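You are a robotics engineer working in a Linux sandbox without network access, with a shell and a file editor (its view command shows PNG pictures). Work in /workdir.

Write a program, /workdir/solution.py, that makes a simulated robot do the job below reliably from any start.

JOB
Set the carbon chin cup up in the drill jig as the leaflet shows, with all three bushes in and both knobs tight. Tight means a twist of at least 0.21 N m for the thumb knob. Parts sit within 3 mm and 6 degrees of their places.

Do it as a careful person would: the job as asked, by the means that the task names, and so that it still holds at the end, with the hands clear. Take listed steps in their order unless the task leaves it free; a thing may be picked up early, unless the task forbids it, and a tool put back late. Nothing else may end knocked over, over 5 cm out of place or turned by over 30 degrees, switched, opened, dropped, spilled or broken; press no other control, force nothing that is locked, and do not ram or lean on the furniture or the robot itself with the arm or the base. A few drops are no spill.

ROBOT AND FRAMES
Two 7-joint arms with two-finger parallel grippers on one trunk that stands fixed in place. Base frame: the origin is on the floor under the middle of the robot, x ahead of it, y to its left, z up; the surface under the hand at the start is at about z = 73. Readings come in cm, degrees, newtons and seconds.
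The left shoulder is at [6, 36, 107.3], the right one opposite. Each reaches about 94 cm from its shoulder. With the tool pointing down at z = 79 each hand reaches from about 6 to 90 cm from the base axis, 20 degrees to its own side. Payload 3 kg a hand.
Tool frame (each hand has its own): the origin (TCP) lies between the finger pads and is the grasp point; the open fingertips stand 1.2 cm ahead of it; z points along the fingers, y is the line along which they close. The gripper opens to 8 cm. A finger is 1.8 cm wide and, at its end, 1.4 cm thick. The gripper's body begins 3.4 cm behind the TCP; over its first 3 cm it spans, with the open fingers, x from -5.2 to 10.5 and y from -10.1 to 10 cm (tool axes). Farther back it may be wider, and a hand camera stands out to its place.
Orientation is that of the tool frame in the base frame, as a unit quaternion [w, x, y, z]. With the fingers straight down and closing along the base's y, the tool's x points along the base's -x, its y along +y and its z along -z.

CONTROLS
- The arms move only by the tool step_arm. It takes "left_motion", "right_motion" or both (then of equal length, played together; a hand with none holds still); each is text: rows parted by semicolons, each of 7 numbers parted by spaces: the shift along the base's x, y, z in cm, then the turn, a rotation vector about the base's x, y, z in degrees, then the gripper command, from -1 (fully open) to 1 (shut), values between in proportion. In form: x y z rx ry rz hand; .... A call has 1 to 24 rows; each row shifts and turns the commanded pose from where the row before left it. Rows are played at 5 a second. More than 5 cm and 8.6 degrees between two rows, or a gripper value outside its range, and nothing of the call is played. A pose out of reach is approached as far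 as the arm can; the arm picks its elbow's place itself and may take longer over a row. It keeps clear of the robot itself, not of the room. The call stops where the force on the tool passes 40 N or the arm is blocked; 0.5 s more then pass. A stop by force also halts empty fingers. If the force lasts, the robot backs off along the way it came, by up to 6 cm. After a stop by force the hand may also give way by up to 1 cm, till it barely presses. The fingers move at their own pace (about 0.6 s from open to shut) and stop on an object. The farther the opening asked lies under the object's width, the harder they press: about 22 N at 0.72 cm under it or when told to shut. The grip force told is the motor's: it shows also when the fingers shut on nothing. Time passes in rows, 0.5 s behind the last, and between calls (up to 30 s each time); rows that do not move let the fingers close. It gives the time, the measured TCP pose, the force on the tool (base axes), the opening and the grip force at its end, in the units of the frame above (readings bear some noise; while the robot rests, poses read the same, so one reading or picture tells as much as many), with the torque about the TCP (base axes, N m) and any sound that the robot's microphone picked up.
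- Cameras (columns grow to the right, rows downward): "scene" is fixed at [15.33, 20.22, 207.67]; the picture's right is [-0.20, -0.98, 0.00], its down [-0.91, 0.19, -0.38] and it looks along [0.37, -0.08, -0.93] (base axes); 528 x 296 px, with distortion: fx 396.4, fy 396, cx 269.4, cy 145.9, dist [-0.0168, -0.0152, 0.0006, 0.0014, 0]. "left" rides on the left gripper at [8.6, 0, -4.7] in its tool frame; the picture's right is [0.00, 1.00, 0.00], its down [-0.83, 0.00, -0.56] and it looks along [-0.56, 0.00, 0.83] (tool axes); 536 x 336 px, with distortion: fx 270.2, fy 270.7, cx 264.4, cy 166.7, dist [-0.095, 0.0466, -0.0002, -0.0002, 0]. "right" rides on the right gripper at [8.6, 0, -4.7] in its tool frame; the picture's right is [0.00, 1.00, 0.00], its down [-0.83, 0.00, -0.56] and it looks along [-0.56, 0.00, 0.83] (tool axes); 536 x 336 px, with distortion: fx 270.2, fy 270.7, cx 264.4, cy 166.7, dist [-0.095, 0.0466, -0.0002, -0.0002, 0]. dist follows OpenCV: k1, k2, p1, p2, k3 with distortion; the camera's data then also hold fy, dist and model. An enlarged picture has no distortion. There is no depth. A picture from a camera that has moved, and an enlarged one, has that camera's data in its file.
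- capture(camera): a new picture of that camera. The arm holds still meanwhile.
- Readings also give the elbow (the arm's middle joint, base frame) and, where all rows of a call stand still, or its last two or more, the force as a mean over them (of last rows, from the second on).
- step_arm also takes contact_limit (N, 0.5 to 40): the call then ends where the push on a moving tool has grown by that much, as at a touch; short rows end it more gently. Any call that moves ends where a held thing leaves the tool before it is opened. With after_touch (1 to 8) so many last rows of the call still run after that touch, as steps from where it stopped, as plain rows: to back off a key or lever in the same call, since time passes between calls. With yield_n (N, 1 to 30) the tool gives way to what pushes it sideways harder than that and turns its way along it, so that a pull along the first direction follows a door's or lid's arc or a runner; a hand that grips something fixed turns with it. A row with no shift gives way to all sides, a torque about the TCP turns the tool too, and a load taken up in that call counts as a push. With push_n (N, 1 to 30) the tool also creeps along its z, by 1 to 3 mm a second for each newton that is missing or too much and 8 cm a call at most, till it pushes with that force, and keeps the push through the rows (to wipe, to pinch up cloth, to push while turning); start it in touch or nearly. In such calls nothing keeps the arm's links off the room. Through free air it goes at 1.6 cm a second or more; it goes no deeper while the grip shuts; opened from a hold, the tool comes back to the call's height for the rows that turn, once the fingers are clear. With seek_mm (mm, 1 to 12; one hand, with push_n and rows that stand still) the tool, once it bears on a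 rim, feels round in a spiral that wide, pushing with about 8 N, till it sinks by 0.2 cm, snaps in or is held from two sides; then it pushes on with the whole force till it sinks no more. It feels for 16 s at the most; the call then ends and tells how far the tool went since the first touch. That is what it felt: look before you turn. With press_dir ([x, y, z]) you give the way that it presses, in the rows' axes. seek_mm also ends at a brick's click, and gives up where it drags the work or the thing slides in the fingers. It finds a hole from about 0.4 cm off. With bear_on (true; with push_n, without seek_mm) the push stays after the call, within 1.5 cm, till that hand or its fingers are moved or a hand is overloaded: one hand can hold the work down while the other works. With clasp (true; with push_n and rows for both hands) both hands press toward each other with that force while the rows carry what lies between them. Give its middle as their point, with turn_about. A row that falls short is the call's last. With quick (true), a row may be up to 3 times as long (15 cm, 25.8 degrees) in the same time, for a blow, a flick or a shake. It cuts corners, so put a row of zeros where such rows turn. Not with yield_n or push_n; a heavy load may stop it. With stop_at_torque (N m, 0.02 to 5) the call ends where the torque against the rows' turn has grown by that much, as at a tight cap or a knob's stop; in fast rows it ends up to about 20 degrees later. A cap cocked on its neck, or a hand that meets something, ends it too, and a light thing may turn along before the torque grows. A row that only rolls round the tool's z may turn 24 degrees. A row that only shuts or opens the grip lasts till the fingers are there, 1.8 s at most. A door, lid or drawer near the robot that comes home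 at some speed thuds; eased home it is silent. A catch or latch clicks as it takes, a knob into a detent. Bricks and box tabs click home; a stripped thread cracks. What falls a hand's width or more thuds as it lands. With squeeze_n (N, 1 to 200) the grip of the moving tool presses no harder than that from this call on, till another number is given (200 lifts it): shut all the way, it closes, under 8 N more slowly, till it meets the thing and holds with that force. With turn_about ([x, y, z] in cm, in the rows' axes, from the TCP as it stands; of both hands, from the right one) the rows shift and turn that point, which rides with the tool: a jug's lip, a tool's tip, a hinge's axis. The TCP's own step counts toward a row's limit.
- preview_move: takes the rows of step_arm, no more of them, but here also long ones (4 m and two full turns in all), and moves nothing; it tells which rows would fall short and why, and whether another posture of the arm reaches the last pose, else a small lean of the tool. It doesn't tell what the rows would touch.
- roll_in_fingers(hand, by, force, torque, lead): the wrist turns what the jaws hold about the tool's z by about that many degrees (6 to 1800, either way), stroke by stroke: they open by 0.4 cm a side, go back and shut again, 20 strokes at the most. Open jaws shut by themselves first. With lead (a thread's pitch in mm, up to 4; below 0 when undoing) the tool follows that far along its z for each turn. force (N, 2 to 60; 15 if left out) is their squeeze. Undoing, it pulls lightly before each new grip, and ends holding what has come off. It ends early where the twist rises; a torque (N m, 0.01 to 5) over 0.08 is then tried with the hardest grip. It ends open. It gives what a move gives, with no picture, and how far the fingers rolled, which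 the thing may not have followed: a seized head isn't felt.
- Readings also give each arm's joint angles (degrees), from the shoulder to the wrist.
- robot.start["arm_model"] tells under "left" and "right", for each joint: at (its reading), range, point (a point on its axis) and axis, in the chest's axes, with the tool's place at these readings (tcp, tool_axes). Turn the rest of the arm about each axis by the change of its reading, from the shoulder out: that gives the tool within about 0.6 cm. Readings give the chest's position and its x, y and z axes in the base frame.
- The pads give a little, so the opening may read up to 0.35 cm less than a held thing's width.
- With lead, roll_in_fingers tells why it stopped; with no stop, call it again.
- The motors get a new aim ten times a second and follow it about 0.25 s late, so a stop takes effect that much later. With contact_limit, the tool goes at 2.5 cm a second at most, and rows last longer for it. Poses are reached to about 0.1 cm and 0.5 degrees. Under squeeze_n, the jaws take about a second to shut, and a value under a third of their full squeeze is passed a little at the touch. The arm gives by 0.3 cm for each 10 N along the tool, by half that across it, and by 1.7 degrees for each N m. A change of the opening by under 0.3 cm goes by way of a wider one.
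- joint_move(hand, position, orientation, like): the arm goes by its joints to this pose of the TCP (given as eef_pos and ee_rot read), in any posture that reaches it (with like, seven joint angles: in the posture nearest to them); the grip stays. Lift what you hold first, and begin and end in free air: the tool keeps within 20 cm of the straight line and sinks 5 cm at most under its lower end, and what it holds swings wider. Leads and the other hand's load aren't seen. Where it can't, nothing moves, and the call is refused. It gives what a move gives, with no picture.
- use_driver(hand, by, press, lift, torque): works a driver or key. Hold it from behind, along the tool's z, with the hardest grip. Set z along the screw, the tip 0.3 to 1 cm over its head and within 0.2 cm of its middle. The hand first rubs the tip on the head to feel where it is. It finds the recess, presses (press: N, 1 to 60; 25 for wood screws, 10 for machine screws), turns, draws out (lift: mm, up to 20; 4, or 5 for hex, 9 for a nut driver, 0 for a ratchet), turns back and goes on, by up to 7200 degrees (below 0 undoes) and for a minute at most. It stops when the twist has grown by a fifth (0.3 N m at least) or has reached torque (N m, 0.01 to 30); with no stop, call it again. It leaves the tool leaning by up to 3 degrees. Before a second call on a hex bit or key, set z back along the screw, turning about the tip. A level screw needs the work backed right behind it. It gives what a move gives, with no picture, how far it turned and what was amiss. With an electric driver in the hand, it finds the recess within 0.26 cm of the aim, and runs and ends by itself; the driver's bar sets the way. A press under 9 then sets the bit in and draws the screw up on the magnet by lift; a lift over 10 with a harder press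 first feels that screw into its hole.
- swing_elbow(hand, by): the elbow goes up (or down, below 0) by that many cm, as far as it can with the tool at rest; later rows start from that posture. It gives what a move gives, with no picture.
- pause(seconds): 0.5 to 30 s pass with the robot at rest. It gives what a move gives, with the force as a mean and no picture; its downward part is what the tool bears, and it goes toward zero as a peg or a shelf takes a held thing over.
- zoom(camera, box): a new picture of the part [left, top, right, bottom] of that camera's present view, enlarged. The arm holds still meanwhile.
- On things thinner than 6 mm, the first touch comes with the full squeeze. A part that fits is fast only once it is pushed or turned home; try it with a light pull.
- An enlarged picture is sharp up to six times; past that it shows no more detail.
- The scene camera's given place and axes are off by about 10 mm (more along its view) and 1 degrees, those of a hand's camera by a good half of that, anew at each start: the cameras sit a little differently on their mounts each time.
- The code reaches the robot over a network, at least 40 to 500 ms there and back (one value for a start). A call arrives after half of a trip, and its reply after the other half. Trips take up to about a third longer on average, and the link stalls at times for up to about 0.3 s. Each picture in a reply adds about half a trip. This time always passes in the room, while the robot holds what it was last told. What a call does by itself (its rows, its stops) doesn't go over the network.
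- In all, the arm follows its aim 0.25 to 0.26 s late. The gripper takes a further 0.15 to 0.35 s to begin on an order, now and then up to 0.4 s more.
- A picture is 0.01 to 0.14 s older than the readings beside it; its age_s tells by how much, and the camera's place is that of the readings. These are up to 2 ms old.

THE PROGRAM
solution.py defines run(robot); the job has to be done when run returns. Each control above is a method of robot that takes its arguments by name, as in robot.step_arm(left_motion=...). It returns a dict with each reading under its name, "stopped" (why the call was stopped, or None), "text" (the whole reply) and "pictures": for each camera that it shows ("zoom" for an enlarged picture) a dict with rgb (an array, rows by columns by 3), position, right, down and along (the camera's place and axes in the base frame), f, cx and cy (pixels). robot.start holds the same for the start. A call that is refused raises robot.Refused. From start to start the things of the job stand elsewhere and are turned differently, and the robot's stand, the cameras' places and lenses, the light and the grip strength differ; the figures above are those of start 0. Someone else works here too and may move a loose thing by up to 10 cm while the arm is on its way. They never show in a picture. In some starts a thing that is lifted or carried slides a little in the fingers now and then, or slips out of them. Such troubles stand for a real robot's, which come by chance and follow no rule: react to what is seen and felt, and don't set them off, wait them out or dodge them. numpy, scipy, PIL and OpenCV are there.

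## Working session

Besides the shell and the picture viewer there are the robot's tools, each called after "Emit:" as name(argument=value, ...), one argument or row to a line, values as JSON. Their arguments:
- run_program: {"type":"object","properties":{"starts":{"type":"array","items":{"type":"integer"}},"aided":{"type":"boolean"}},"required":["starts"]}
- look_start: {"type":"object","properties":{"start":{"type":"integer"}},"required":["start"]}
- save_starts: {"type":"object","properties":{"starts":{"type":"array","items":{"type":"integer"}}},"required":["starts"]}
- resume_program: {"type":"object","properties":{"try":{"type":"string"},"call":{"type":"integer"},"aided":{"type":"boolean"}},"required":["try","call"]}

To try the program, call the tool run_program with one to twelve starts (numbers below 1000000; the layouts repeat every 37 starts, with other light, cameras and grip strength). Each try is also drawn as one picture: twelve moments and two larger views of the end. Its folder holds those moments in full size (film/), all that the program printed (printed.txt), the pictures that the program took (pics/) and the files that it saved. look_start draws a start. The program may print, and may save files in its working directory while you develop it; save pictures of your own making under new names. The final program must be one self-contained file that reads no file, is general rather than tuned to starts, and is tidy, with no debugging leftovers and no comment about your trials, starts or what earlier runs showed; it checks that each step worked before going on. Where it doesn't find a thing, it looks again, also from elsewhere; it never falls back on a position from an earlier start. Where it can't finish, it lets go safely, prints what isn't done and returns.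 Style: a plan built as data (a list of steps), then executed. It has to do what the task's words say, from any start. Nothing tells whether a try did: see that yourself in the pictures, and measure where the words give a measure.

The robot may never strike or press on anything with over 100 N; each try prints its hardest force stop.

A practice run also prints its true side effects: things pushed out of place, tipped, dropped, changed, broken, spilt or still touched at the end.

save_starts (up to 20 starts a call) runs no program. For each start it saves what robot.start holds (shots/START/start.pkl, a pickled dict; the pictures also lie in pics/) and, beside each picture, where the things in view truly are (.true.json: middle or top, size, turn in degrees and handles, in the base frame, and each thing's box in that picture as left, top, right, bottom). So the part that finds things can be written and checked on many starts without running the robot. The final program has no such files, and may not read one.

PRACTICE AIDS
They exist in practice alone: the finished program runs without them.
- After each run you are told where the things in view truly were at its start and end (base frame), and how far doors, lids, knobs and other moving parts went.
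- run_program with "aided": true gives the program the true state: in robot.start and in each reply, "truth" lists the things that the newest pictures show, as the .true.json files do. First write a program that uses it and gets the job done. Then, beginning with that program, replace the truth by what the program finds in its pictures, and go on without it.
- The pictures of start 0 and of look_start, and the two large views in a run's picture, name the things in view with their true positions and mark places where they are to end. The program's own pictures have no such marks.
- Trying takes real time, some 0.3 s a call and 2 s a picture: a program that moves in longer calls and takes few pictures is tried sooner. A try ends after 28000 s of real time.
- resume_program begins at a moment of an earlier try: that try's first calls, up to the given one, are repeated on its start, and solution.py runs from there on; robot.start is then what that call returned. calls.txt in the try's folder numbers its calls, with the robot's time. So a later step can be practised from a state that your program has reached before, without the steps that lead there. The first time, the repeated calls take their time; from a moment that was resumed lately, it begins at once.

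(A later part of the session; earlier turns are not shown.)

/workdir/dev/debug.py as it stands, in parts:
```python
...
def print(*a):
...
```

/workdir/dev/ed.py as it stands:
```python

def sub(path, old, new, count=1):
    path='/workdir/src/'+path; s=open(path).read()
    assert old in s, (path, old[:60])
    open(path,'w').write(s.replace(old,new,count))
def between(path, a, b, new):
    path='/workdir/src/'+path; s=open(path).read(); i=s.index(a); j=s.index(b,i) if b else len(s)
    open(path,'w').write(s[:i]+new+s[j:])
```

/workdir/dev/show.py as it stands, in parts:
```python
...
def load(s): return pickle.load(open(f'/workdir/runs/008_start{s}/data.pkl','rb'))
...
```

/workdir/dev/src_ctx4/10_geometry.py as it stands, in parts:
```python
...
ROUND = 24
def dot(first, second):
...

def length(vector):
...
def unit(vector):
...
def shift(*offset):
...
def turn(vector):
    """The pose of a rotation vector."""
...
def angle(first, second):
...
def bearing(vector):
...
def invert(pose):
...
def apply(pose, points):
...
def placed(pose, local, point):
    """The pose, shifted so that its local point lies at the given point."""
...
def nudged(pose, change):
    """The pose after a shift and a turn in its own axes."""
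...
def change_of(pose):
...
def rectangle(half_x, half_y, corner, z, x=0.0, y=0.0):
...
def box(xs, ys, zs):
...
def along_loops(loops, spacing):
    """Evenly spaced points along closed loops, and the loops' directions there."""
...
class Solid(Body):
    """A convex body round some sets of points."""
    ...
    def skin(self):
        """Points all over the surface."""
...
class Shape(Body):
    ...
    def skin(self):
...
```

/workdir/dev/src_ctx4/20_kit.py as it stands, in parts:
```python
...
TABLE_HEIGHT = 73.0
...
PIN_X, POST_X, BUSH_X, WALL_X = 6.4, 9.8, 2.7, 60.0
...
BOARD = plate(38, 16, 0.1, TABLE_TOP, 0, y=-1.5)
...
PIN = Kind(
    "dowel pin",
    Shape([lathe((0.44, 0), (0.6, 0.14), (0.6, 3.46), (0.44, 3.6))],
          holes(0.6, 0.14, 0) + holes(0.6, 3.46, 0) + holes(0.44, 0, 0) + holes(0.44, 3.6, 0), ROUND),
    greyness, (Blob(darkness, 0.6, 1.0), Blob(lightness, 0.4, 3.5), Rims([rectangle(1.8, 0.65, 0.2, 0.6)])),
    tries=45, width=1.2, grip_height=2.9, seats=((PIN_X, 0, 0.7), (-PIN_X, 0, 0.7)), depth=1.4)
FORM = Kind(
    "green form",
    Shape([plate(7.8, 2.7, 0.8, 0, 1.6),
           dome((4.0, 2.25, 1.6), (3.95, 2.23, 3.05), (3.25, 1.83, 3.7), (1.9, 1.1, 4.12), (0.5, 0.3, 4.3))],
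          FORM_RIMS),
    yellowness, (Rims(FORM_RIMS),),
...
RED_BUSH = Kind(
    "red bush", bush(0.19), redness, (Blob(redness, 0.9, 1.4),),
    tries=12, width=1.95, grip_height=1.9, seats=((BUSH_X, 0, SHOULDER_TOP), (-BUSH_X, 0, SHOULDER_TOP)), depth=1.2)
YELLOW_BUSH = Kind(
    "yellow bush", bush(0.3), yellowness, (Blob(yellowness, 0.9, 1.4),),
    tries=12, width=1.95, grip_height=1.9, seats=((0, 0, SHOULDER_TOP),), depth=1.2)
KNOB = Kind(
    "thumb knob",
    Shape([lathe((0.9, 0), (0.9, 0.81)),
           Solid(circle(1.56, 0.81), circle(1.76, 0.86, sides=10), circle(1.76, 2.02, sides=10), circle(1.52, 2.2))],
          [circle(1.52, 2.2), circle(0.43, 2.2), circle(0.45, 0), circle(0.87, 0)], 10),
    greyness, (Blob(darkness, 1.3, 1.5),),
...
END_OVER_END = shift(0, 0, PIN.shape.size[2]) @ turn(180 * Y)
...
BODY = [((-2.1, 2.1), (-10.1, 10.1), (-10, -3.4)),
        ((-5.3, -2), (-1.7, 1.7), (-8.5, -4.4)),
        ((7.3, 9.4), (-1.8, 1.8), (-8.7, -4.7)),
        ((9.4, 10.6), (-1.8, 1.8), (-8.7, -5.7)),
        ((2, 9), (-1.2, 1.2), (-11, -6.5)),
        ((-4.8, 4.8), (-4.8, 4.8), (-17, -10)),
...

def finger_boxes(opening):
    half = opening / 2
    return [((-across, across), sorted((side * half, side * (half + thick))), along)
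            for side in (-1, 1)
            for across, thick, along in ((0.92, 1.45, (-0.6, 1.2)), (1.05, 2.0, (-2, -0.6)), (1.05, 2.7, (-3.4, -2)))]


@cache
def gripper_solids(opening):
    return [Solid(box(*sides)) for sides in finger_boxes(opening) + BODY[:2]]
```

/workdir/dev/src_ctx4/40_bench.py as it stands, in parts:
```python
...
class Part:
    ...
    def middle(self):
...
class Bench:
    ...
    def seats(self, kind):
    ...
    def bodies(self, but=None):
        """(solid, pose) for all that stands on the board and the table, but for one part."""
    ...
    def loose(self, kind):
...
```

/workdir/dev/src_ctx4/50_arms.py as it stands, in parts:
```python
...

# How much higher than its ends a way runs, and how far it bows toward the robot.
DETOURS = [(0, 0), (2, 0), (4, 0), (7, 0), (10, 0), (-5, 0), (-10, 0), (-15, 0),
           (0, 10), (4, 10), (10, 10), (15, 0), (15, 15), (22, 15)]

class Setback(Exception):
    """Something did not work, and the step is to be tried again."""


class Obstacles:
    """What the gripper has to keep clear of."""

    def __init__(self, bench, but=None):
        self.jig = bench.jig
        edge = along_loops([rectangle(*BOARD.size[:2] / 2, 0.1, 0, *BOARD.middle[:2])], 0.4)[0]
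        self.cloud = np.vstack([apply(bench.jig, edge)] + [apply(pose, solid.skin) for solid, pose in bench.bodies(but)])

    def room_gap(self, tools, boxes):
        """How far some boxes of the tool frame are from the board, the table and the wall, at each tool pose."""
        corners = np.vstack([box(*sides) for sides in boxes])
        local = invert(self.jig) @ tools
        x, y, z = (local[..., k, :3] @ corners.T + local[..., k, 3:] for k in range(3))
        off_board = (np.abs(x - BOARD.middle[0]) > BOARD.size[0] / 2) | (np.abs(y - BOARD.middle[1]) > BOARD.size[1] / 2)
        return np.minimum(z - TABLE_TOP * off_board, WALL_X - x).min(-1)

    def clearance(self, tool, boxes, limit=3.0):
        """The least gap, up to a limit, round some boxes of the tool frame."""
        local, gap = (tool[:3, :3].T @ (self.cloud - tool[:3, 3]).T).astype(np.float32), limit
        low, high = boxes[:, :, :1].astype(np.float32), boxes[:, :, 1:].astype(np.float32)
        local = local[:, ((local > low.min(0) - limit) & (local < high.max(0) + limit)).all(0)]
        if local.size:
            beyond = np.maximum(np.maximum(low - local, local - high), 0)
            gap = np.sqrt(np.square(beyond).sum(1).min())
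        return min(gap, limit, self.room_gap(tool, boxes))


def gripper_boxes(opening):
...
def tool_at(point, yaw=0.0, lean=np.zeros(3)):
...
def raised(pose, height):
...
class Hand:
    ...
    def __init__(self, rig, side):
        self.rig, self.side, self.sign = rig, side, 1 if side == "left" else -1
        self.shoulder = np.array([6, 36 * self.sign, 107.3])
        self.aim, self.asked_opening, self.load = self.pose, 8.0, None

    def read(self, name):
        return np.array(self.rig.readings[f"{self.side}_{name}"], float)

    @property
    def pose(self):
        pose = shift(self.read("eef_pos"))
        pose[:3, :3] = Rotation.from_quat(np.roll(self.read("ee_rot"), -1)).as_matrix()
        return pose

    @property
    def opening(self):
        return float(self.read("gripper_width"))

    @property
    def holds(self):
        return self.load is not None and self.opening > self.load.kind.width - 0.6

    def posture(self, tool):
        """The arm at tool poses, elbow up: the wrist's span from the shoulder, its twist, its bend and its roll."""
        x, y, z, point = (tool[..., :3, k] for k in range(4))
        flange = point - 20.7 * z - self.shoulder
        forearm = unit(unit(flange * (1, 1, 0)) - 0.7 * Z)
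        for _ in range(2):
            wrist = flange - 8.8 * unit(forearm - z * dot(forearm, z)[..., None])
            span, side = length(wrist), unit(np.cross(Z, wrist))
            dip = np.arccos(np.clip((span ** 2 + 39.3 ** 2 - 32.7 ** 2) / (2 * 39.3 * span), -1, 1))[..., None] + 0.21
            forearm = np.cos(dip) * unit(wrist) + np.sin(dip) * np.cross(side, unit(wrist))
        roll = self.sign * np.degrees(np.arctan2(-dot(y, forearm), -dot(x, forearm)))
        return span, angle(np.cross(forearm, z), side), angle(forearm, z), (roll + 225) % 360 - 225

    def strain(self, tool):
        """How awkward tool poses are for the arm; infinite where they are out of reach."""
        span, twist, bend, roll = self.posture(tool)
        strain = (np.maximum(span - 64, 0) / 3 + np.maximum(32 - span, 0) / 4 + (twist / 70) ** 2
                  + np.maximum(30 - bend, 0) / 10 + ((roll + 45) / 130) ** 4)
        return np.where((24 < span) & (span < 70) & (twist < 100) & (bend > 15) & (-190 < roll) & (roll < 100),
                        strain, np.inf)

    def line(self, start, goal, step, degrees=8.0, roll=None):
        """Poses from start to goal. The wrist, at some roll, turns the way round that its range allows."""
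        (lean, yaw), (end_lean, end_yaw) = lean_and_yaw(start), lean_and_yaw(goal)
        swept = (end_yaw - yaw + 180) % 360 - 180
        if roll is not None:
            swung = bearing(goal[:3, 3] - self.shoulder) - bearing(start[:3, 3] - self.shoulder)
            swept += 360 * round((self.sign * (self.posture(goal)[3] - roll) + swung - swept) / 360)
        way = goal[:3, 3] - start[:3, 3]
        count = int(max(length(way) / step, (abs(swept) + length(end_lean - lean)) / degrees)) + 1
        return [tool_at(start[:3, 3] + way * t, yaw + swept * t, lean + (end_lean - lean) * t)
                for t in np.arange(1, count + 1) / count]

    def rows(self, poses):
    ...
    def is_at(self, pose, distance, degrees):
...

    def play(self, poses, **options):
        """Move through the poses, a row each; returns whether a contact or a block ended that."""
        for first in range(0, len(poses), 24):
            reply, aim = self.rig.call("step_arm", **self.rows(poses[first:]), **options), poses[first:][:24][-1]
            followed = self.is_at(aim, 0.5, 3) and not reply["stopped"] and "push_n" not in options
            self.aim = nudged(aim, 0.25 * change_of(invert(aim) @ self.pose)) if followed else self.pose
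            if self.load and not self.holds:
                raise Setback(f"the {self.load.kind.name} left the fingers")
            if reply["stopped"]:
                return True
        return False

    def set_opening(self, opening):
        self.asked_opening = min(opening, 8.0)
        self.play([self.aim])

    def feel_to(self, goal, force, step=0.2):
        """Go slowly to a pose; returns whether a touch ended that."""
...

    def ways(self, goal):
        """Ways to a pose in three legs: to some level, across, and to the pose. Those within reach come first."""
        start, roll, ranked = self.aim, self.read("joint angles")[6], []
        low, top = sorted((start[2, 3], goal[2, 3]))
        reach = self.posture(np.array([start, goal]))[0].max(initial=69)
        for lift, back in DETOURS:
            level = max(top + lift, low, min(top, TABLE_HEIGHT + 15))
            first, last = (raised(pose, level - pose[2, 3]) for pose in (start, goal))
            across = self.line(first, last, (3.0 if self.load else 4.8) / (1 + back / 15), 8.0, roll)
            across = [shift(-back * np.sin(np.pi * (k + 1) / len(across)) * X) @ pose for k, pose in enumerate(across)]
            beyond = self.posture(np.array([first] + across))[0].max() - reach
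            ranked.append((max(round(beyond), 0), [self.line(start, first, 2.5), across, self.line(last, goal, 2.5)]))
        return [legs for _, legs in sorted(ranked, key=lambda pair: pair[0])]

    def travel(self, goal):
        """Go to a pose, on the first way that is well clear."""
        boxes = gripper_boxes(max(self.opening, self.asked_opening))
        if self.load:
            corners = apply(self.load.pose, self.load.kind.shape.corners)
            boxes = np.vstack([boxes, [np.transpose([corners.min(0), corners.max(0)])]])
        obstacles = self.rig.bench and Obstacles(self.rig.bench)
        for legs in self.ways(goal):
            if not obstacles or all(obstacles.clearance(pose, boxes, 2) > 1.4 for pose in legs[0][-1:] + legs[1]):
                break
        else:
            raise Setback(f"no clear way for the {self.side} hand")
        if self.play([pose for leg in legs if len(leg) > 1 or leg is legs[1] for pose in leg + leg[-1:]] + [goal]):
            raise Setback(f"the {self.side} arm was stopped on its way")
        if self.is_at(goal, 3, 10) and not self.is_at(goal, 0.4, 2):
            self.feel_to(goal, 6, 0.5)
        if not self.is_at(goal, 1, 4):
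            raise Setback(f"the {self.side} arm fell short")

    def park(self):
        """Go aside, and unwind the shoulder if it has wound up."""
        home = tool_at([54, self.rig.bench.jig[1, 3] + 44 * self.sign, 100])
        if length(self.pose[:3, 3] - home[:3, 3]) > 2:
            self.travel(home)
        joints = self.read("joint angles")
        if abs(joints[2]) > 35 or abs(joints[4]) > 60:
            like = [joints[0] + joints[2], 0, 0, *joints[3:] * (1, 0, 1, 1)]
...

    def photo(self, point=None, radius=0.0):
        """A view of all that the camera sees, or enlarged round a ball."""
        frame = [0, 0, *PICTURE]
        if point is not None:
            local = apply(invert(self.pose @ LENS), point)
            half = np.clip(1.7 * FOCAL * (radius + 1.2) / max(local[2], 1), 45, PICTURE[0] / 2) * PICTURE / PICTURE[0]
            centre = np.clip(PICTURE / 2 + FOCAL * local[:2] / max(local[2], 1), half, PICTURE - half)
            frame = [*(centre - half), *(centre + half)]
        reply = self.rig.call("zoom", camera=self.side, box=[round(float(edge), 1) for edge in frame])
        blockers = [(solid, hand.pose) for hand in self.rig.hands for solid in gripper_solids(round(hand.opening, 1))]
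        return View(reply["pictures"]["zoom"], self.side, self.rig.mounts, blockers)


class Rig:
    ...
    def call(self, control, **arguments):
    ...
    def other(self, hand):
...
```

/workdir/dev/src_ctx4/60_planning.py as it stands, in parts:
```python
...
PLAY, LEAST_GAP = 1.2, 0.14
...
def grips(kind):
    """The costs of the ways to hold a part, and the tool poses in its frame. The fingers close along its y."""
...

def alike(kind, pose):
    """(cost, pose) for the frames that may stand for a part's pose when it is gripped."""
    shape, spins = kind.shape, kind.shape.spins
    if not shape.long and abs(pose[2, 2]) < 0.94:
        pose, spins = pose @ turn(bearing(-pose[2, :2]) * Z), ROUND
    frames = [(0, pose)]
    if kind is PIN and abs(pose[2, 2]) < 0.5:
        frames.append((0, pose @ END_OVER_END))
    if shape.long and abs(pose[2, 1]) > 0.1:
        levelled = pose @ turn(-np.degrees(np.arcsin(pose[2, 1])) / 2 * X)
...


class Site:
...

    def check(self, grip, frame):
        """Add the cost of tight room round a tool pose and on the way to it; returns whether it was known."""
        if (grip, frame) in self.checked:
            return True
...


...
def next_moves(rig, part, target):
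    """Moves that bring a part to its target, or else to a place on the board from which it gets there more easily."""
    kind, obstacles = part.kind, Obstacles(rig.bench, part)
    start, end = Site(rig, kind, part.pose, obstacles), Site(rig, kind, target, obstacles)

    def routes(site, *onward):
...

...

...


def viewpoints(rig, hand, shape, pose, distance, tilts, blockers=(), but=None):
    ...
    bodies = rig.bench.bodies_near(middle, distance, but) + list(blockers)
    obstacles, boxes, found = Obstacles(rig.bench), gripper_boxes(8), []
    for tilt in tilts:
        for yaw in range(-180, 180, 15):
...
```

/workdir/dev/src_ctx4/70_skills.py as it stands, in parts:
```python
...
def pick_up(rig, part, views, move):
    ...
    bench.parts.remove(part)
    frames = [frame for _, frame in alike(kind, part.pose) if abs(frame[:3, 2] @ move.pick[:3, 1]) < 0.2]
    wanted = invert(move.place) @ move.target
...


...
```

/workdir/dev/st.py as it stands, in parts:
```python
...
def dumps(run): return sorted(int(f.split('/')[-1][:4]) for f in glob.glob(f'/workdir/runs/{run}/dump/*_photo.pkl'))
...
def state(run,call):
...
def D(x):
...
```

```bash
cd /workdir; cat > /tmp/e.py <<'E'
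from ed import *
# ---- arms
between('50_arms.py','    def posture(self, tool):','    def line(self',
'''    @property
    def home(self):
        """Where the hand waits: far to its own side, but clear of the wall."""
        return tool_at([54, min(58 * self.sign, self.rig.bench.jig[1, 3] + WALL_X - 14), 100])

    @property
    def boxes(self):
        """Boxes of the tool frame round the gripper and its load."""
        boxes = gripper_boxes(max(self.opening, self.asked_opening))
        if self.load is None:
            return boxes
        corners = apply(self.load.pose, self.load.kind.shape.corners)
        return np.vstack([boxes, [np.transpose([corners.min(0), corners.max(0)])]])

    def posture(self, tool):
        """The arm at tool poses, elbow up: the wrist's span from the shoulder, its twist, its bend and its roll."""
        x, y, z, point = (tool[..., :3, k] for k in range(4))
        flange = point - 20.7 * z - self.shoulder
        forearm, side = unit(unit(flange * (1, 1, 0)) - 0.7 * Z), unit(np.cross(Z, flange))
        for _ in range(3):
            hinge = np.cross(forearm, z)
            hinge = unit(hinge + 2 * np.maximum(0.45 - length(hinge), 0)[..., None] * side)
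            outward = unit(np.cross(z, hinge))
            wrist = flange - 8.8 * outward
            span, side = length(wrist), unit(np.cross(Z, wrist))
            dip = np.arccos(np.clip((span ** 2 + 39.3 ** 2 - 32.7 ** 2) / (2 * 39.3 * span), -1, 1))[..., None] + 0.21
            forearm = np.cos(dip) * unit(wrist) + np.sin(dip) * np.cross(side, unit(wrist))
        roll = self.sign * np.degrees(np.arctan2(-dot(y, outward), -dot(x, outward)))
        return span, angle(hinge, side), angle(forearm, z), (roll + 225) % 360 - 225

    def strain(self, tool):
        """How awkward tool poses are for the arm; infinite out of reach and near the other hand's home."""
        span, twist, bend, roll = self.posture(tool)
        across = -self.sign * tool[..., 1, 3] + np.maximum(20.7 * self.sign * tool[..., 1, 2], 0)
        strain = (np.maximum(span - 64, 0) / 3 + np.maximum(32 - span, 0) / 4 + (twist / 70) ** 2
                  + np.maximum(30 - bend, 0) / 20 + ((roll + 45) / 130) ** 4 + np.maximum(across - 10, 0) / 25)
        return np.where((24 < span) & (span < 71.5) & (twist < 100) & (-190 < roll) & (roll < 100)
                        & (across < abs(self.rig.other(self).home[1, 3]) - 27), strain, np.inf)

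''')
between('50_arms.py','    def play(self, poses','    def set_opening',
'''    def play(self, poses, **options):
        """Move through the poses, a row each; returns whether a contact or a block ended that."""
        for first in range(0, max(len(poses) - 1, 1), 23):
            reply, aim = self.rig.call("step_arm", **self.rows(poses[first:]), **options), poses[first:][:24][-1]
            followed = self.is_at(aim, 0.5, 3) and not reply["stopped"] and "push_n" not in options
            self.aim = nudged(aim, 0.25 * change_of(invert(aim) @ self.pose)) if followed else self.pose
            if self.load and not self.holds:
                raise Setback(f"the {self.load.kind.name} left the fingers")
            if reply["stopped"] or not self.is_at(aim, 3, 8):
                return True
        return False

''')
between('50_arms.py','    def ways(self, goal)','    def photo(',
'''    def ways(self, goal):
        """Ways to a pose in three legs: up, across, and to the pose. Those within reach come first."""
        start, roll, ranked = self.aim, self.read("joint angles")[6], []
        low, top = sorted((start[2, 3], goal[2, 3]))
        reach = self.posture(np.array([start, goal]))[0].max(initial=69)
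        for lift, back, ramp in DETOURS:
            level = max(top + lift, low, min(top, TABLE_HEIGHT + 15))
            first, last = (raised(pose, level - pose[2, 3]) for pose in (start, goal))
            across = self.line(first, last, (3.0 if self.load else 4.8) / (1 + back / 15), 8.0, roll)
            climb = np.clip(level - start[2, 3], 0, 0.6 * ramp * len(across) * 3)
            across = [shift(-back * np.sin(np.pi * t) * X - climb * max(1 - t / (ramp or 1), 0) * Z) @ pose
                      for t, pose in zip(np.arange(1, len(across) + 1) / len(across), across)]
            first = raised(first, -climb)
            beyond = self.posture(np.array([first] + across))[0].max() - reach
            ranked.append((max(round(beyond), 0), [self.line(start, first, 2.5), across, self.line(last, goal, 2.5)]))
        return [legs for _, legs in sorted(ranked, key=lambda pair: pair[0])]

    def travel(self, goal):
        """Go to a pose, on the first way that is well clear."""
        obstacles, boxes = self.rig.bench and Obstacles(self.rig.bench), self.boxes
        for legs in self.ways(goal):
            if not obstacles or all(obstacles.clearance(pose, boxes, 2) > 1.4 for pose in legs[0][-1:] + legs[1]):
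                break
        else:
            raise Setback(f"no clear way for the {self.side} hand")
        if self.play([pose for leg in legs if len(leg) > 1 or leg is legs[1] for pose in leg + leg[-1:]] + [goal]):
            raise Setback(f"the {self.side} arm was stopped on its way")
        if not self.is_at(goal, 0.4, 2):
            self.feel_to(goal, 6, 0.5)
        if not self.is_at(goal, 1, 4):
            raise Setback(f"the {self.side} arm fell short")

    def park(self):
        """Go home, and unwind the shoulder if it has wound up."""
        if self.is_at(self.home, 2, 10):
            return
        self.travel(self.home)
        joints = self.read("joint angles")
        if abs(joints[2]) > 35 or abs(joints[4]) > 60:
            like = [joints[0] + joints[2], 0, 0, *joints[3:] * (1, 0, 1, 1)]
            with suppress(Setback):
                self.rig.call("joint_move", hand=self.side, position=list(self.read("eef_pos")),
                              orientation=list(self.read("ee_rot")), like=like)
                self.aim = self.pose

''')
E
dev/py /tmp/e.py
```

```text
(no output)
```

```bash
cd /workdir; cat > /tmp/e.py <<'E'
from ed import *
between('50_arms.py','# How much higher than its ends','class Setback',
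'''# How much higher than its ends a way runs, how far it bows toward the robot, and along what share of it a load climbs.
DETOURS = [(0, 0, 0.7), (1, 0, 0.4), (0, 0, 0), (2, 0, 0), (4, 0, 0), (7, 0, 0), (10, 0, 0), (-5, 0, 0), (-10, 0, 0),
           (-15, 0, 0), (0, 10, 0), (4, 10, 0), (10, 10, 0), (15, 0, 0), (15, 15, 0), (22, 15, 0)]


''')
sub('50_arms.py','''            climb = np.clip(level - start[2, 3], 0, 0.6 * ramp * len(across) * 3)
''','''            climb = np.clip(level - start[2, 3], 0, 2 * ramp * len(across)) if self.load else 0
''')
between('50_arms.py','    def __init__(self, bench, but=None):','    def room_gap',
'''    def __init__(self, bench, but=None, more=()):
        self.jig = bench.jig
        edge = along_loops([rectangle(*BOARD.size[:2] / 2, 0.1, 0, *BOARD.middle[:2])], 0.4)[0]
        self.cloud = np.vstack([apply(bench.jig, edge)]
                               + [apply(pose, solid.skin) for solid, pose in bench.bodies(but) + list(more)])

    @cached_property
    def relief(self):
        """The heights of the obstacles' cores over the base frame, in cells of half a cm."""
        heights = np.zeros((400, 400), np.float32)
        np.maximum.at(heights, relief_cells(self.cloud), self.cloud[:, 2])
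        return ndimage.grey_erosion(ndimage.grey_closing(heights, 3), 3)

    def bury(self, tools, points):
        """At which tool poses some points of the tool frame lie plainly inside something."""
        points = np.swapaxes(tools[:, :3, :3] @ points.T + tools[:, :3, 3:], 1, 2)
        return (points[..., 2] < self.relief[relief_cells(points)]).any(1)

''')
sub('50_arms.py','''class Obstacles:''','''def relief_cells(points):
    return tuple(np.clip(2 * points[..., k] + start, 0, 399).astype(int) for k, start in enumerate((0, 200)))


class Obstacles:''')
sub('20_kit.py','''@cache
def gripper_solids''','''ROOM_ROUND_HAND = [Solid(box(*np.add(sides, (-3, 3)))) for sides in BODY]


def finger_boxes(opening):
@@
@cache
def gripper_solids''')
s=open('/workdir/src/20_kit.py').read()
i=s.index('def finger_boxes'); j=s.index('ROOM_ROUND_HAND'); k=s.index('def finger_boxes(opening):\n@@')
fb=s[i:j]
s=s[:i].rstrip('\n')+'\n'+s[j:k]+fb+s[k+len('def finger_boxes(opening):\n@@\n'):]
open('/workdir/src/20_kit.py','w').write(s)

# ---- planner
between('60_planning.py','def alike(kind, pose):','    def check(',
'''def alike(kind, pose, loose):
    """(cost, pose) for the frames that may stand for a part's pose when it is gripped.

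    A loose long part may be gripped a little askew, as it rocks into line between the pads.
    """
    shape, spins, grip = kind.shape, kind.shape.spins, kind.grip_height * Z
    if not shape.long and abs(pose[2, 2]) < 0.94:
        pose, spins = pose @ turn(bearing(-pose[2, :2]) * Z), ROUND
    frames = [(0, pose)]
    if kind is PIN and abs(pose[2, 2]) < 0.5:
        frames.append((0, pose @ END_OVER_END))
    if shape.long and loose:
        frames += [((rock / 7) ** 2, placed(pose @ turn(rock * X), grip, apply(pose, grip))) for rock in (-11, -6, 6, 11)]
    return [(cost, frame @ turn(360 * k / spins * Z)) for cost, frame in frames for k in range(spins)]


class Site:
    """A part's pose, with the tool poses that hold it there by grip and frame, and their costs for each hand."""

    def __init__(self, rig, kind, pose, obstacles, loose=False):
        self.kind, self.pose, self.obstacles, self.boxes = kind, pose, obstacles, gripper_boxes(kind.width + PLAY)
        frame_costs, frames = (np.array(column) for column in zip(*alike(kind, pose, loose)))
        self.tools = frames @ grips(kind)[1][:, None]
        lean = angle(self.tools[..., :3, 2], -Z)
        usable = (lean < 72) & (np.abs(self.tools[..., 2, 1]) < 0.36)
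        usable[usable] = obstacles.room_gap(self.tools[usable], self.boxes) > LEAST_GAP
        self.costs = np.full((len(rig.hands), *lean.shape), np.inf)
        self.costs[:, usable] = [hand.strain(self.tools[usable]) for hand in rig.hands]
        self.costs += frame_costs + lean / 50 + (lean / 40) ** 2
        self.checked = set()

    def sift(self):
        """Rule out at once the tool poses that are plainly blocked."""
        blocked = np.isfinite(self.costs).any(0)
        points = np.vstack([solid.skin[::9] for solid in gripper_solids(self.kind.width + PLAY)])
        blocked[blocked] = self.obstacles.bury(self.tools[blocked], points)
        self.costs[:, blocked] = np.inf

''')
sub('60_planning.py','''Site(rig, kind, part.pose, obstacles), Site(rig, kind, target, obstacles)
''','''Site(rig, kind, part.pose, obstacles, loose=True), Site(rig, kind, target, obstacles)
    start.sift()
    end.sift()
''')
sub('60_planning.py','''    obstacles, boxes, found = Obstacles(rig.bench), gripper_boxes(8), []
''','''    obstacles = Obstacles(rig.bench, more=[(solid, rig.other(hand).pose) for solid in ROOM_ROUND_HAND])
    boxes, found = gripper_boxes(8), []
''')
sub('70_skills.py','alike(kind, part.pose) if','alike(kind, part.pose, True) if')
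E
dev/py /tmp/e.py; dev/build.sh; tail -28 src/20_kit.py; cat > /tmp/q.py <<'E'
from st import *
import re
for run in ('016_start2','016_start6','016_start15','016_start11','016_start17'):
    L=open(f'/workdir/runs/{run}/log.txt').read().split('\n')
    print(run)
    for l in L:
        if 'PRINT' in l and 'done:' not in l or '> pick_up' in l: print('  ',re.sub(r' +',' ',l)[:260])
E
dev/py /tmp/q.py | grep -v "dowel pin mid" | cut -c1-230 | head -90
```

```text
# The gripper, in its tool frame
# ---------------------------------------------------------------------------

DOWN = np.diag([-1.0, 1.0, -1.0, 1.0])
PICTURE, FOCAL, LENS_TILT = np.array([536, 336]), 265, 34.25
LENS = shift(8.6, 0, -4.7) @ turn(-LENS_TILT * Y) @ turn(90 * Z)
BODY = [((-2.1, 2.1), (-10.1, 10.1), (-10, -3.4)),
        ((-5.3, -2), (-1.7, 1.7), (-8.5, -4.4)),
        ((7.3, 9.4), (-1.8, 1.8), (-8.7, -4.7)),
        ((9.4, 10.6), (-1.8, 1.8), (-8.7, -5.7)),
        ((2, 9), (-1.2, 1.2), (-11, -6.5)),
        ((-4.8, 4.8), (-4.8, 4.8), (-17, -10)),
        ((-7, 7), (-7, 7), (-30, -17))]
ROOM_ROUND_HAND = [Solid(box(*np.add(sides, (-3, 3)))) for sides in BODY]


def finger_boxes(opening):
    half = opening / 2
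    return [((-across, across), sorted((side * half, side * (half + thick))), along)
            for side in (-1, 1)
            for across, thick, along in ((0.92, 1.45, (-0.6, 1.2)), (1.05, 2.0, (-2, -0.6)), (1.05, 2.7, (-3.4, -2)))]


@cache
def gripper_solids(opening):
    return [Solid(box(*sides)) for sides in finger_boxes(opening) + BODY[:2]]


016_start2
   [ 252.0 # 135] > pick_up <green form mid=[68.3 48.09 76.19] tilt=0 yaw=2 sc=0.84 err=[-0. -0.01 0.09] ttilt=0 tyaw=2.0> [V, V] <move left cost=0.81 pick=T([68.34 48.09 75.79] yaw=2 lean=[-0. 5.]) place=T([59.31 11.93 77.84] yaw
   [ 309.2 # 165] > pick_up <chin cup mid=[71.22 38.64 75.49] tilt=1 yaw=-1 sc=0.60 err=[ 0.02 0.04 -0.01] ttilt=0 tyaw=180.0> [V, V] <move left cost=0.76 pick=T([71.23 38.65 75.89] yaw=-1 lean=[-1. 1.]) place=T([59.31 11.98 79.59
   [ 365.7 # 194] > pick_up <drill template mid=[ 68.09 -15.59 74.58] tilt=0 yaw=94 sc=0.86 err=[-0.01 -0.09 -0.02] ttilt=0 tyaw=-86.0> [V, V] <move right cost=1.09 pick=T([ 68.08 -15.59 75.48] yaw=94 lean=[ 0. -0.]) place=T([59.3
   [ 434.3 # 249] > pick_up <red bush mid=[ 48.23 -24.97 75.29] tilt=0 yaw=0 sc=0.83 err=[0.03 0.03 0.09] ttilt=0 tyaw=121.0> [V, V] <move left cost=3.60 pick=T([ 48.18 -24.96 76.24] yaw=165 lean=[ -3. -10.]) place=T([49.36 12. 76
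   [ 506.6 # 281] > pick_up <red bush mid=[49.24 12.02 75.22] tilt=0 yaw=-15 sc=0.68 err=[-0.06 -0.08 0.02] ttilt=0 tyaw=-50.0> [V, V] <move right cost=1.31 pick=T([49.23 12.02 76.67] yaw=30 lean=[-0. -0.]) place=T([59.32 14.68 83
   [ 565.1 # 310] > pick_up <yellow bush mid=[72.35 8.29 75.32] tilt=0 yaw=-0 sc=0.77 err=[ 0.05 -0.01 0.12] ttilt=0 tyaw=-116.0> [V, V] <move left cost=0.97 pick=T([72.35 8.29 76.77] yaw=-45 lean=[-0. 0.]) place=T([59.31 11.98 83
   [ 635.3 # 341] > pick_up <red bush mid=[ 55.19 -32.74 73.83] tilt=90 yaw=-86 sc=0.71 err=[-0.11 -0.04 -0.07] ttilt=90 tyaw=-163.0> [V, V] <move right cost=15.71 pick=T([ 55.03 -32.17 74.62] yaw=-74 lean=[4. 1.]) place=T([48.71 
   [ 640.0 # 343] PRINT right red bush into the template: the red bush has moved
   [ 678.0 # 353] > pick_up <red bush mid=[ 55.19 -32.7 73.8 ] tilt=90 yaw=-135 sc=0.71 err=[-0.11 -0. -0.1 ] ttilt=90 tyaw=-163.0> [V, V] <move right cost=15.72 pick=T([ 55.03 -32.15 74.6 ] yaw=-73 lean=[5. 1.]) place=T([48.71 6.
   [ 682.7 # 355] PRINT right red bush into the template: the red bush has moved
   [ 719.8 # 365] > pick_up <red bush mid=[ 55.18 -32.73 73.77] tilt=90 yaw=-116 sc=0.68 err=[-0.12 -0.03 -0.13] ttilt=90 tyaw=-163.0> [V, V] <move right cost=15.80 pick=T([ 55.01 -32.17 74.57] yaw=-73 lean=[5. 1.]) place=T([48.71
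   [ 724.5 # 367] PRINT right red bush into the template: the red bush has moved
   [ 764.4 # 381] > pick_up <red bush mid=[ 55.19 -32.71 73.8 ] tilt=91 yaw=-92 sc=0.70 err=[-0.11 -0.01 -0.1 ] ttilt=90 tyaw=-163.0> [V, V] <move right cost=15.76 pick=T([ 55.03 -32.14 74.59] yaw=-74 lean=[4. 1.]) place=T([48.71 
   [ 769.6 # 383] PRINT right red bush into the template: the red bush has moved
   [ 815.5 # 406] > pick_up <red bush mid=[ 55.2 -32.74 73.84] tilt=91 yaw=-89 sc=0.72 err=[-0.1 -0.04 -0.06] ttilt=90 tyaw=-163.0> [V, V] <move right cost=15.70 pick=T([ 55.04 -32.17 74.63] yaw=-74 lean=[4. 1.]) place=T([48.71 6.
   [ 820.8 # 408] PRINT right red bush into the template: the red bush has moved
   [ 863.8 # 430] > pick_up <red bush mid=[ 55.21 -32.73 73.83] tilt=91 yaw=-88 sc=0.71 err=[-0.09 -0.03 -0.07] ttilt=90 tyaw=-163.0> [V, V] <move right cost=15.73 pick=T([ 55.04 -32.16 74.62] yaw=-74 lean=[4. 1.]) place=T([48.71 
   [ 869.1 # 432] PRINT right red bush into the template: the red bush has moved
016_start6
   [ 348.2 # 196] PRINT form over the pins: there is no way to grip the green form
   [ 357.1 # 202] PRINT form over the pins: there is no way to grip the green form
   [ 364.9 # 208] PRINT form over the pins: there is no way to grip the green form
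   [ 372.9 # 214] PRINT form over the pins: there is no way to grip the green form
   [ 381.7 # 220] PRINT form over the pins: there is no way to grip the green form
   [ 390.6 # 226] PRINT form over the pins: there is no way to grip the green form
016_start15
   [ 229.7 # 134] > pick_up <green form mid=[58.06 39.62 76.12] tilt=0 yaw=27 sc=0.80 err=[-0.04 0.02 0.02] ttilt=0 tyaw=27.0> [V, V] <move left cost=1.29 pick=T([58.19 39.68 75.95] yaw=27 lean=[-5. 9.]) place=T([64.25 1.92 78.07]
   [ 283.9 # 164] > pick_up <chin cup mid=[64.54 27.64 75.47] tilt=0 yaw=84 sc=0.61 err=[-0.06 0.04 -0.03] ttilt=0 tyaw=-95.0> [V, V] <move left cost=0.99 pick=T([64.54 27.64 75.87] yaw=-96 lean=[-0. -0.]) place=T([64.25 2.06 79.5
   [ 333.2 # 193] > pick_up <drill template mid=[ 76.23 -22.45 74.55] tilt=1 yaw=90 sc=0.89 err=[-0.07 0.05 -0.05] ttilt=0 tyaw=-90.0> [V, V] <move right cost=1.50 pick=T([ 76.21 -22.45 75.45] yaw=90 lean=[ 0. -1.]) place=T([64.25
   [ 389.1 # 223] > pick_up <red bush mid=[74.06 3.25 75.25] tilt=0 yaw=-0 sc=0.81 err=[-0.04 0.05 0.05] ttilt=0 tyaw=-89.0> [V, V] <move left cost=2.30 pick=T([74.06 3.25 76.7 ] yaw=-150 lean=[0. 0.]) place=T([64.25 4.76 83.68] y
   [ 448.6 # 253] > pick_up <yellow bush mid=[ 56.1 -41.09 74.27] tilt=180 yaw=-180 sc=0.76 err=[-0.1 0.11 -0.03] ttilt=180 tyaw=-107.0> [V, V] <move right cost=8.90 pick=T([ 56.57 -41.09 74.61] yaw=0 lean=[ 0. 50.]) place=T([54.1
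   [ 455.4 # 255] PRINT yellow bush into the template: the yellow bush has moved
   [ 467.0 # 262] > pick_up <yellow bush mid=[ 56.09 -41.09 74.29] tilt=180 yaw=-180 sc=0.77 err=[-0.11 0.11 -0.01] ttilt=180 tyaw=-107.0> [V, V] <move right cost=8.73 pick=T([ 56.57 -41.1 74.63] yaw=0 lean=[ 0. 50.]) place=T([54.
   [ 540.8 # 295] > pick_up <yellow bush mid=[53.82 5.13 74.98] tilt=90 yaw=-132 sc=0.78 err=[-0.08 0.03 0.08] ttilt=90 tyaw=-43.0> [V, V] <move left cost=15.71 pick=T([54.07 5.42 75.74] yaw=-132 lean=[ 15. -13.]) place=T([53.87 -
   [ 557.3 # 303] PRINT yellow bush into the template: the yellow bush left the fingers
   [ 588.4 # 321] PRINT yellow bush into the template: there is no way to grip the yellow bush
   [ 607.3 # 327] PRINT yellow bush into the template: there is no way to grip the yellow bush
   [ 628.9 # 333] PRINT yellow bush into the template: there is no way to grip the yellow bush
   [ 646.7 # 339] PRINT yellow bush into the template: there is no way to grip the yellow bush
016_start11
   [ 206.0 # 113] PRINT right dowel pin into the base: the dowel pin left the fingers
   [ 289.9 # 161] > pick_up <green form mid=[77.55 38.81 76.18] tilt=0 yaw=95 sc=0.84 err=[0.05 0.01 0.08] ttilt=0 tyaw=95.0> [V, V] <move left cost=0.85 pick=T([77.56 38.76 75.78] yaw=-85 lean=[5. 1.]) place=T([64.34 6.95 77.85] 
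   [ 304.9 # 168] PRINT form over the pins: the green form left the fingers
   [ 336.4 # 187] > pick_up <green form mid=[78.41 38.91 76.17] tilt=0 yaw=95 sc=0.86 err=[0.11 0.01 0.07] ttilt=0 tyaw=95.0> [V, V] <move left cost=1.11 pick=T([78.41 38.86 75.77] yaw=-85 lean=[5. 1.]) place=T([64.34 6.95 77.85] 
   [ 391.7 # 216] > pick_up <chin cup mid=[48.25 4.31 75.21] tilt=12 yaw=53 sc=0.62 err=[ 0.05 -0.09 0.01] ttilt=12 tyaw=-127.0> [V, V] <move right cost=2.09 pick=T([48.25 4.42 75.61] yaw=52 lean=[-8. -6.]) place=T([64.34 7.14 79.
   [ 442.1 # 245] > pick_up <drill template mid=[ 77.05 -26.74 74.57] tilt=0 yaw=76 sc=0.81 err=[ 0.05 -0.04 -0.03] ttilt=0 tyaw=-104.0> [V, V] <move right cost=1.24 pick=T([ 77.04 -26.74 75.47] yaw=76 lean=[-0. -0.]) place=T([64.
   [ 498.9 # 275] > pick_up <red bush mid=[46.47 -6. 74.34] tilt=0 yaw=0 sc=0.77 err=[0.07 0. 0.14] ttilt=0 tyaw=12.0> [V, V] <move left cost=1.47 pick=T([46.51 -6.05 75.79] yaw=-45 lean=[4. 3.]) place=T([64.36 9.63 83.7 ] yaw=-75
   [ 554.2 # 304] > pick_up <yellow bush mid=[77.87 0.95 75.28] tilt=0 yaw=-0 sc=0.79 err=[0.07 0.05 0.08] ttilt=0 tyaw=1.0> [V, V] <move left cost=3.62 pick=T([77.77 1.05 76.72] yaw=-45 lean=[-7. -7.]) place=T([64.34 7.14 83.69] 
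   [ 606.8 # 333] > pick_up <red bush mid=[ 50.08 -12.19 75.36] tilt=0 yaw=0 sc=0.77 err=[0.08 0.01 0.16] ttilt=0 tyaw=-24.0> [V, V] <move left cost=1.08 pick=T([ 50.08 -12.19 76.81] yaw=-120 lean=[0. 0.]) place=T([64.34 4.3 83.7 
   [ 659.4 # 362] > pick_up <thumb knob mid=[78.67 10.85 75.16] tilt=0 yaw=7 sc=0.78 err=[0.07 0.05 0.06] ttilt=0 tyaw=26.0> [V, V] <move left cost=1.37 pick=T([78.59 10.9 76.16] yaw=-29 lean=[-5. -9.]) place=T([64.36 16.9 85. ] y
   [ 934.3 # 433] PRINT the knob took a twist of 0.33 N m
   [ 942.1 # 440] > pick_up <thumb knob mid=[ 48.69 -29.3 74.43] tilt=49 yaw=175 sc=0.79 err=[0.09 0. 0.03] ttilt=48 tyaw=-69.0> [V, V] <move left cost=3.36 pick=T([ 48.09 -29.25 75.21] yaw=176 lean=[ -2. -28.]) place=T([64.33 -2.
   [ 952.0 # 443] PRINT right knob on its stud: the thumb knob has moved
   [ 961.9 # 450] > pick_up <thumb knob mid=[ 48.67 -29.29 74.48] tilt=49 yaw=174 sc=0.78 err=[0.07 0.01 0.08] ttilt=48 tyaw=-69.0> [V, V] <move left cost=3.33 pick=T([ 48.07 -29.24 75.26] yaw=176 lean=[ -2. -29.]) place=T([64.33 
   [ 981.2 # 458] PRINT right knob on its stud: the thumb knob left the fingers
   [ 990.7 # 468] PRINT right knob on its stud: step_arm was refused: row 1 steps farther than a row can; nothing moved
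   [ 992.5 # 474] PRINT right knob on its stud: step_arm was refused: row 1 steps farther than a row can; nothing moved
   [ 994.4 # 480] PRINT right knob on its stud: step_arm was refused: row 1 steps farther than a row can; nothing moved
   [ 996.3 # 486] PRINT right knob on its stud: step_arm was refused: row 1 steps farther than a row can; nothing moved
016_start17
   [ 187.2 # 109] PRINT right dowel pin into the base: the dowel pin is not where it was seen
   [ 271.0 # 154] PRINT right dowel pin into the base: the dowel pin is not where it was seen
   [ 333.6 # 191] > pick_up <green form mid=[81.7 47.45 76.18] tilt=0 yaw=84 sc=0.80 err=[ 0. -0.05 0.08] ttilt=0 tyaw=-96.0> [V, V] <move left cost=2.30 pick=T([81.7 47.4 75.78] yaw=-96 lean=[ 5. -1.]) place=T([69.29 11.9 77.89] 
   [ 387.7 # 222] > pick_up <chin cup mid=[56.32 40.02 75.52] tilt=0 yaw=124 sc=0.68 err=[ 0.02 -0.08 0.02] ttilt=0 tyaw=-56.0> [V, V] <move left cost=1.70 pick=T([56.39 39.9 75.91] yaw=-56 lean=[9. 6.]) place=T([69.29 11.81 79.63
   [ 436.9 # 251] > pick_up <drill template mid=[ 67.22 -24.14 74.64] tilt=0 yaw=90 sc=0.82 err=[ 0.02 -0.04 0.04] ttilt=0 tyaw=90.0> [V, V] <move right cost=3.66 pick=T([ 67.22 -24.21 75.53] yaw=90 lean=[ 5. -0.]) place=T([69.29 
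   [ 452.8 # 259] PRINT template on the posts: the drill template left the fingers
   [ 479.5 # 278] > pick_up <drill template mid=[ 67.33 -24.16 74.57] tilt=0 yaw=90 sc=0.83 err=[ 0.03 -0.06 -0.03] ttilt=0 tyaw=90.0> [V, V] <move right cost=4.15 pick=T([ 67.33 -24.23 75.47] yaw=90 lean=[ 5. -0.]) place=T([69.29
   [ 533.0 # 307] > pick_up <red bush mid=[51.93 16.05 74.33] tilt=0 yaw=0 sc=0.76 err=[ 0.03 -0.05 0.13] ttilt=0 tyaw=134.0> [V, V] <move left cost=1.76 pick=T([52.06 16.01 75.77] yaw=-15 lean=[ 3. 10.]) place=T([69.33 14.51 83.7
   [ 591.4 # 343] PRINT yellow bush into the template: step_arm was refused: row 1 steps farther than a row can; nothing moved
   [ 612.0 # 364] PRINT yellow bush into the template: step_arm was refused: row 1 steps farther than a row can; nothing moved
   [ 630.5 # 385] PRINT yellow bush into the template: step_arm was refused: row 1 steps farther than a row can; nothing moved
   [ 649.8 # 406] PRINT yellow bush into the template: step_arm was refused: row 1 steps farther than a row can; nothing moved
   [ 666.8 # 427] PRINT yellow bush into the template: step_arm was refused: row 1 steps farther than a row can; nothing moved
   [ 685.4 # 448] PRINT yellow bush into the template: step_arm was refused: row 1 steps farther than a row can; nothing moved
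```

```bash
cd /workdir; cat > dev/t_moves.py <<'E'
from st import *
from itertools import islice
def show(run,call,kind,seat=0,n=4,near=None):
    c=max(x for x in dumps(run) if x<=call+1); rig=state(run,c); b=rig.bench; target=b.seats(kind)[seat]
    L=b.loose(kind)
    if not L: print('none',run,call); return
    p=min(L,key=lambda p:length(p.middle-(target[:3,3] if near is None else np.array(near))))
    print(run,c,D(p)); t=time.process_time()
    for m in islice(next_moves(rig,p,target),n): print('   %.1fs'%(time.process_time()-t),D(m),'DIRECT' if m.target is target else m.target[:3,3])
if __name__=='__main__':
    show('016_start2',341,RED_BUSH,1)
    show('016_start2',249,RED_BUSH,0,near=(48,-25,75))
    show('016_start15',295,YELLOW_BUSH)
    show('016_start15',253,YELLOW_BUSH)
    show('016_start15',327,YELLOW_BUSH)
    show('016_start6',192,FORM)
    show('016_start11',440,KNOB,1)
    show('016_start17',328,YELLOW_BUSH)
E
dev/py dev/t_moves.py
```

```text
none 016_start2 341
016_start2 239 <red bush [ 55.12 -32.74  73.82] ax=[-0.23  0.97  0.11] yaw=100 sc=0.59>
   7.9s <move right 9.50 pick=T([ 54.92 -31.89  74.78] yaw=103 lean=[-43. -10.]) place=T([48.66 -0.59 76.21] yaw=45 lean=[ 28. -28.]) target ax=[0. 0. 1.]> [49.27  0.01 73.99]
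   7.9s <move right 9.59 pick=T([ 54.92 -31.89  74.78] yaw=103 lean=[-43. -10.]) place=T([48.68  5.41 76.21] yaw=45 lean=[ 28. -28.]) target ax=[0. 0. 1.]> [49.29  6.01 73.99]
   7.9s <move right 9.76 pick=T([ 54.92 -31.89  74.78] yaw=103 lean=[-43. -10.]) place=T([48.7  11.41 76.21] yaw=45 lean=[ 28. -28.]) target ax=[0. 0. 1.]> [49.31 12.01 73.99]
   7.9s <move right 10.49 pick=T([ 54.92 -31.89  74.78] yaw=103 lean=[-43. -10.]) place=T([48.72 17.41 76.21] yaw=45 lean=[ 28. -28.]) target ax=[0. 0. 1.]> [49.33 18.01 73.99]
none 016_start15 295
none 016_start15 253
none 016_start15 327
none 016_start6 192
none 016_start11 440
016_start17 328 <yellow bush [ 56.32 -20.53  75.26] ax=[-0. -0.  1.] yaw=-0 sc=0.61>
   3.0s <move left 2.59 pick=T([ 56.32 -20.53  76.71] yaw=-150 lean=[ 0. -0.]) place=T([69.29 11.95 83.74] yaw=-75 lean=[ 0. -0.]) target ax=[0. 0. 1.]> DIRECT
   3.0s <move left 2.62 pick=T([ 56.2  -20.46  76.7 ] yaw=-30 lean=[-5. -9.]) place=T([69.36 12.07 83.73] yaw=-120 lean=[-9.  5.]) target ax=[0. 0. 1.]> DIRECT
   3.0s <move left 2.63 pick=T([ 56.32 -20.53  76.71] yaw=-135 lean=[ 0. -0.]) place=T([69.29 11.95 83.74] yaw=-90 lean=[ 0. -0.]) target ax=[0. 0. 1.]> DIRECT
   3.0s <move left 2.65 pick=T([ 56.32 -20.53  76.71] yaw=-165 lean=[ 0. -0.]) place=T([69.29 11.95 83.74] yaw=-60 lean=[ 0. -0.]) target ax=[0. 0. 1.]> DIRECT
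```

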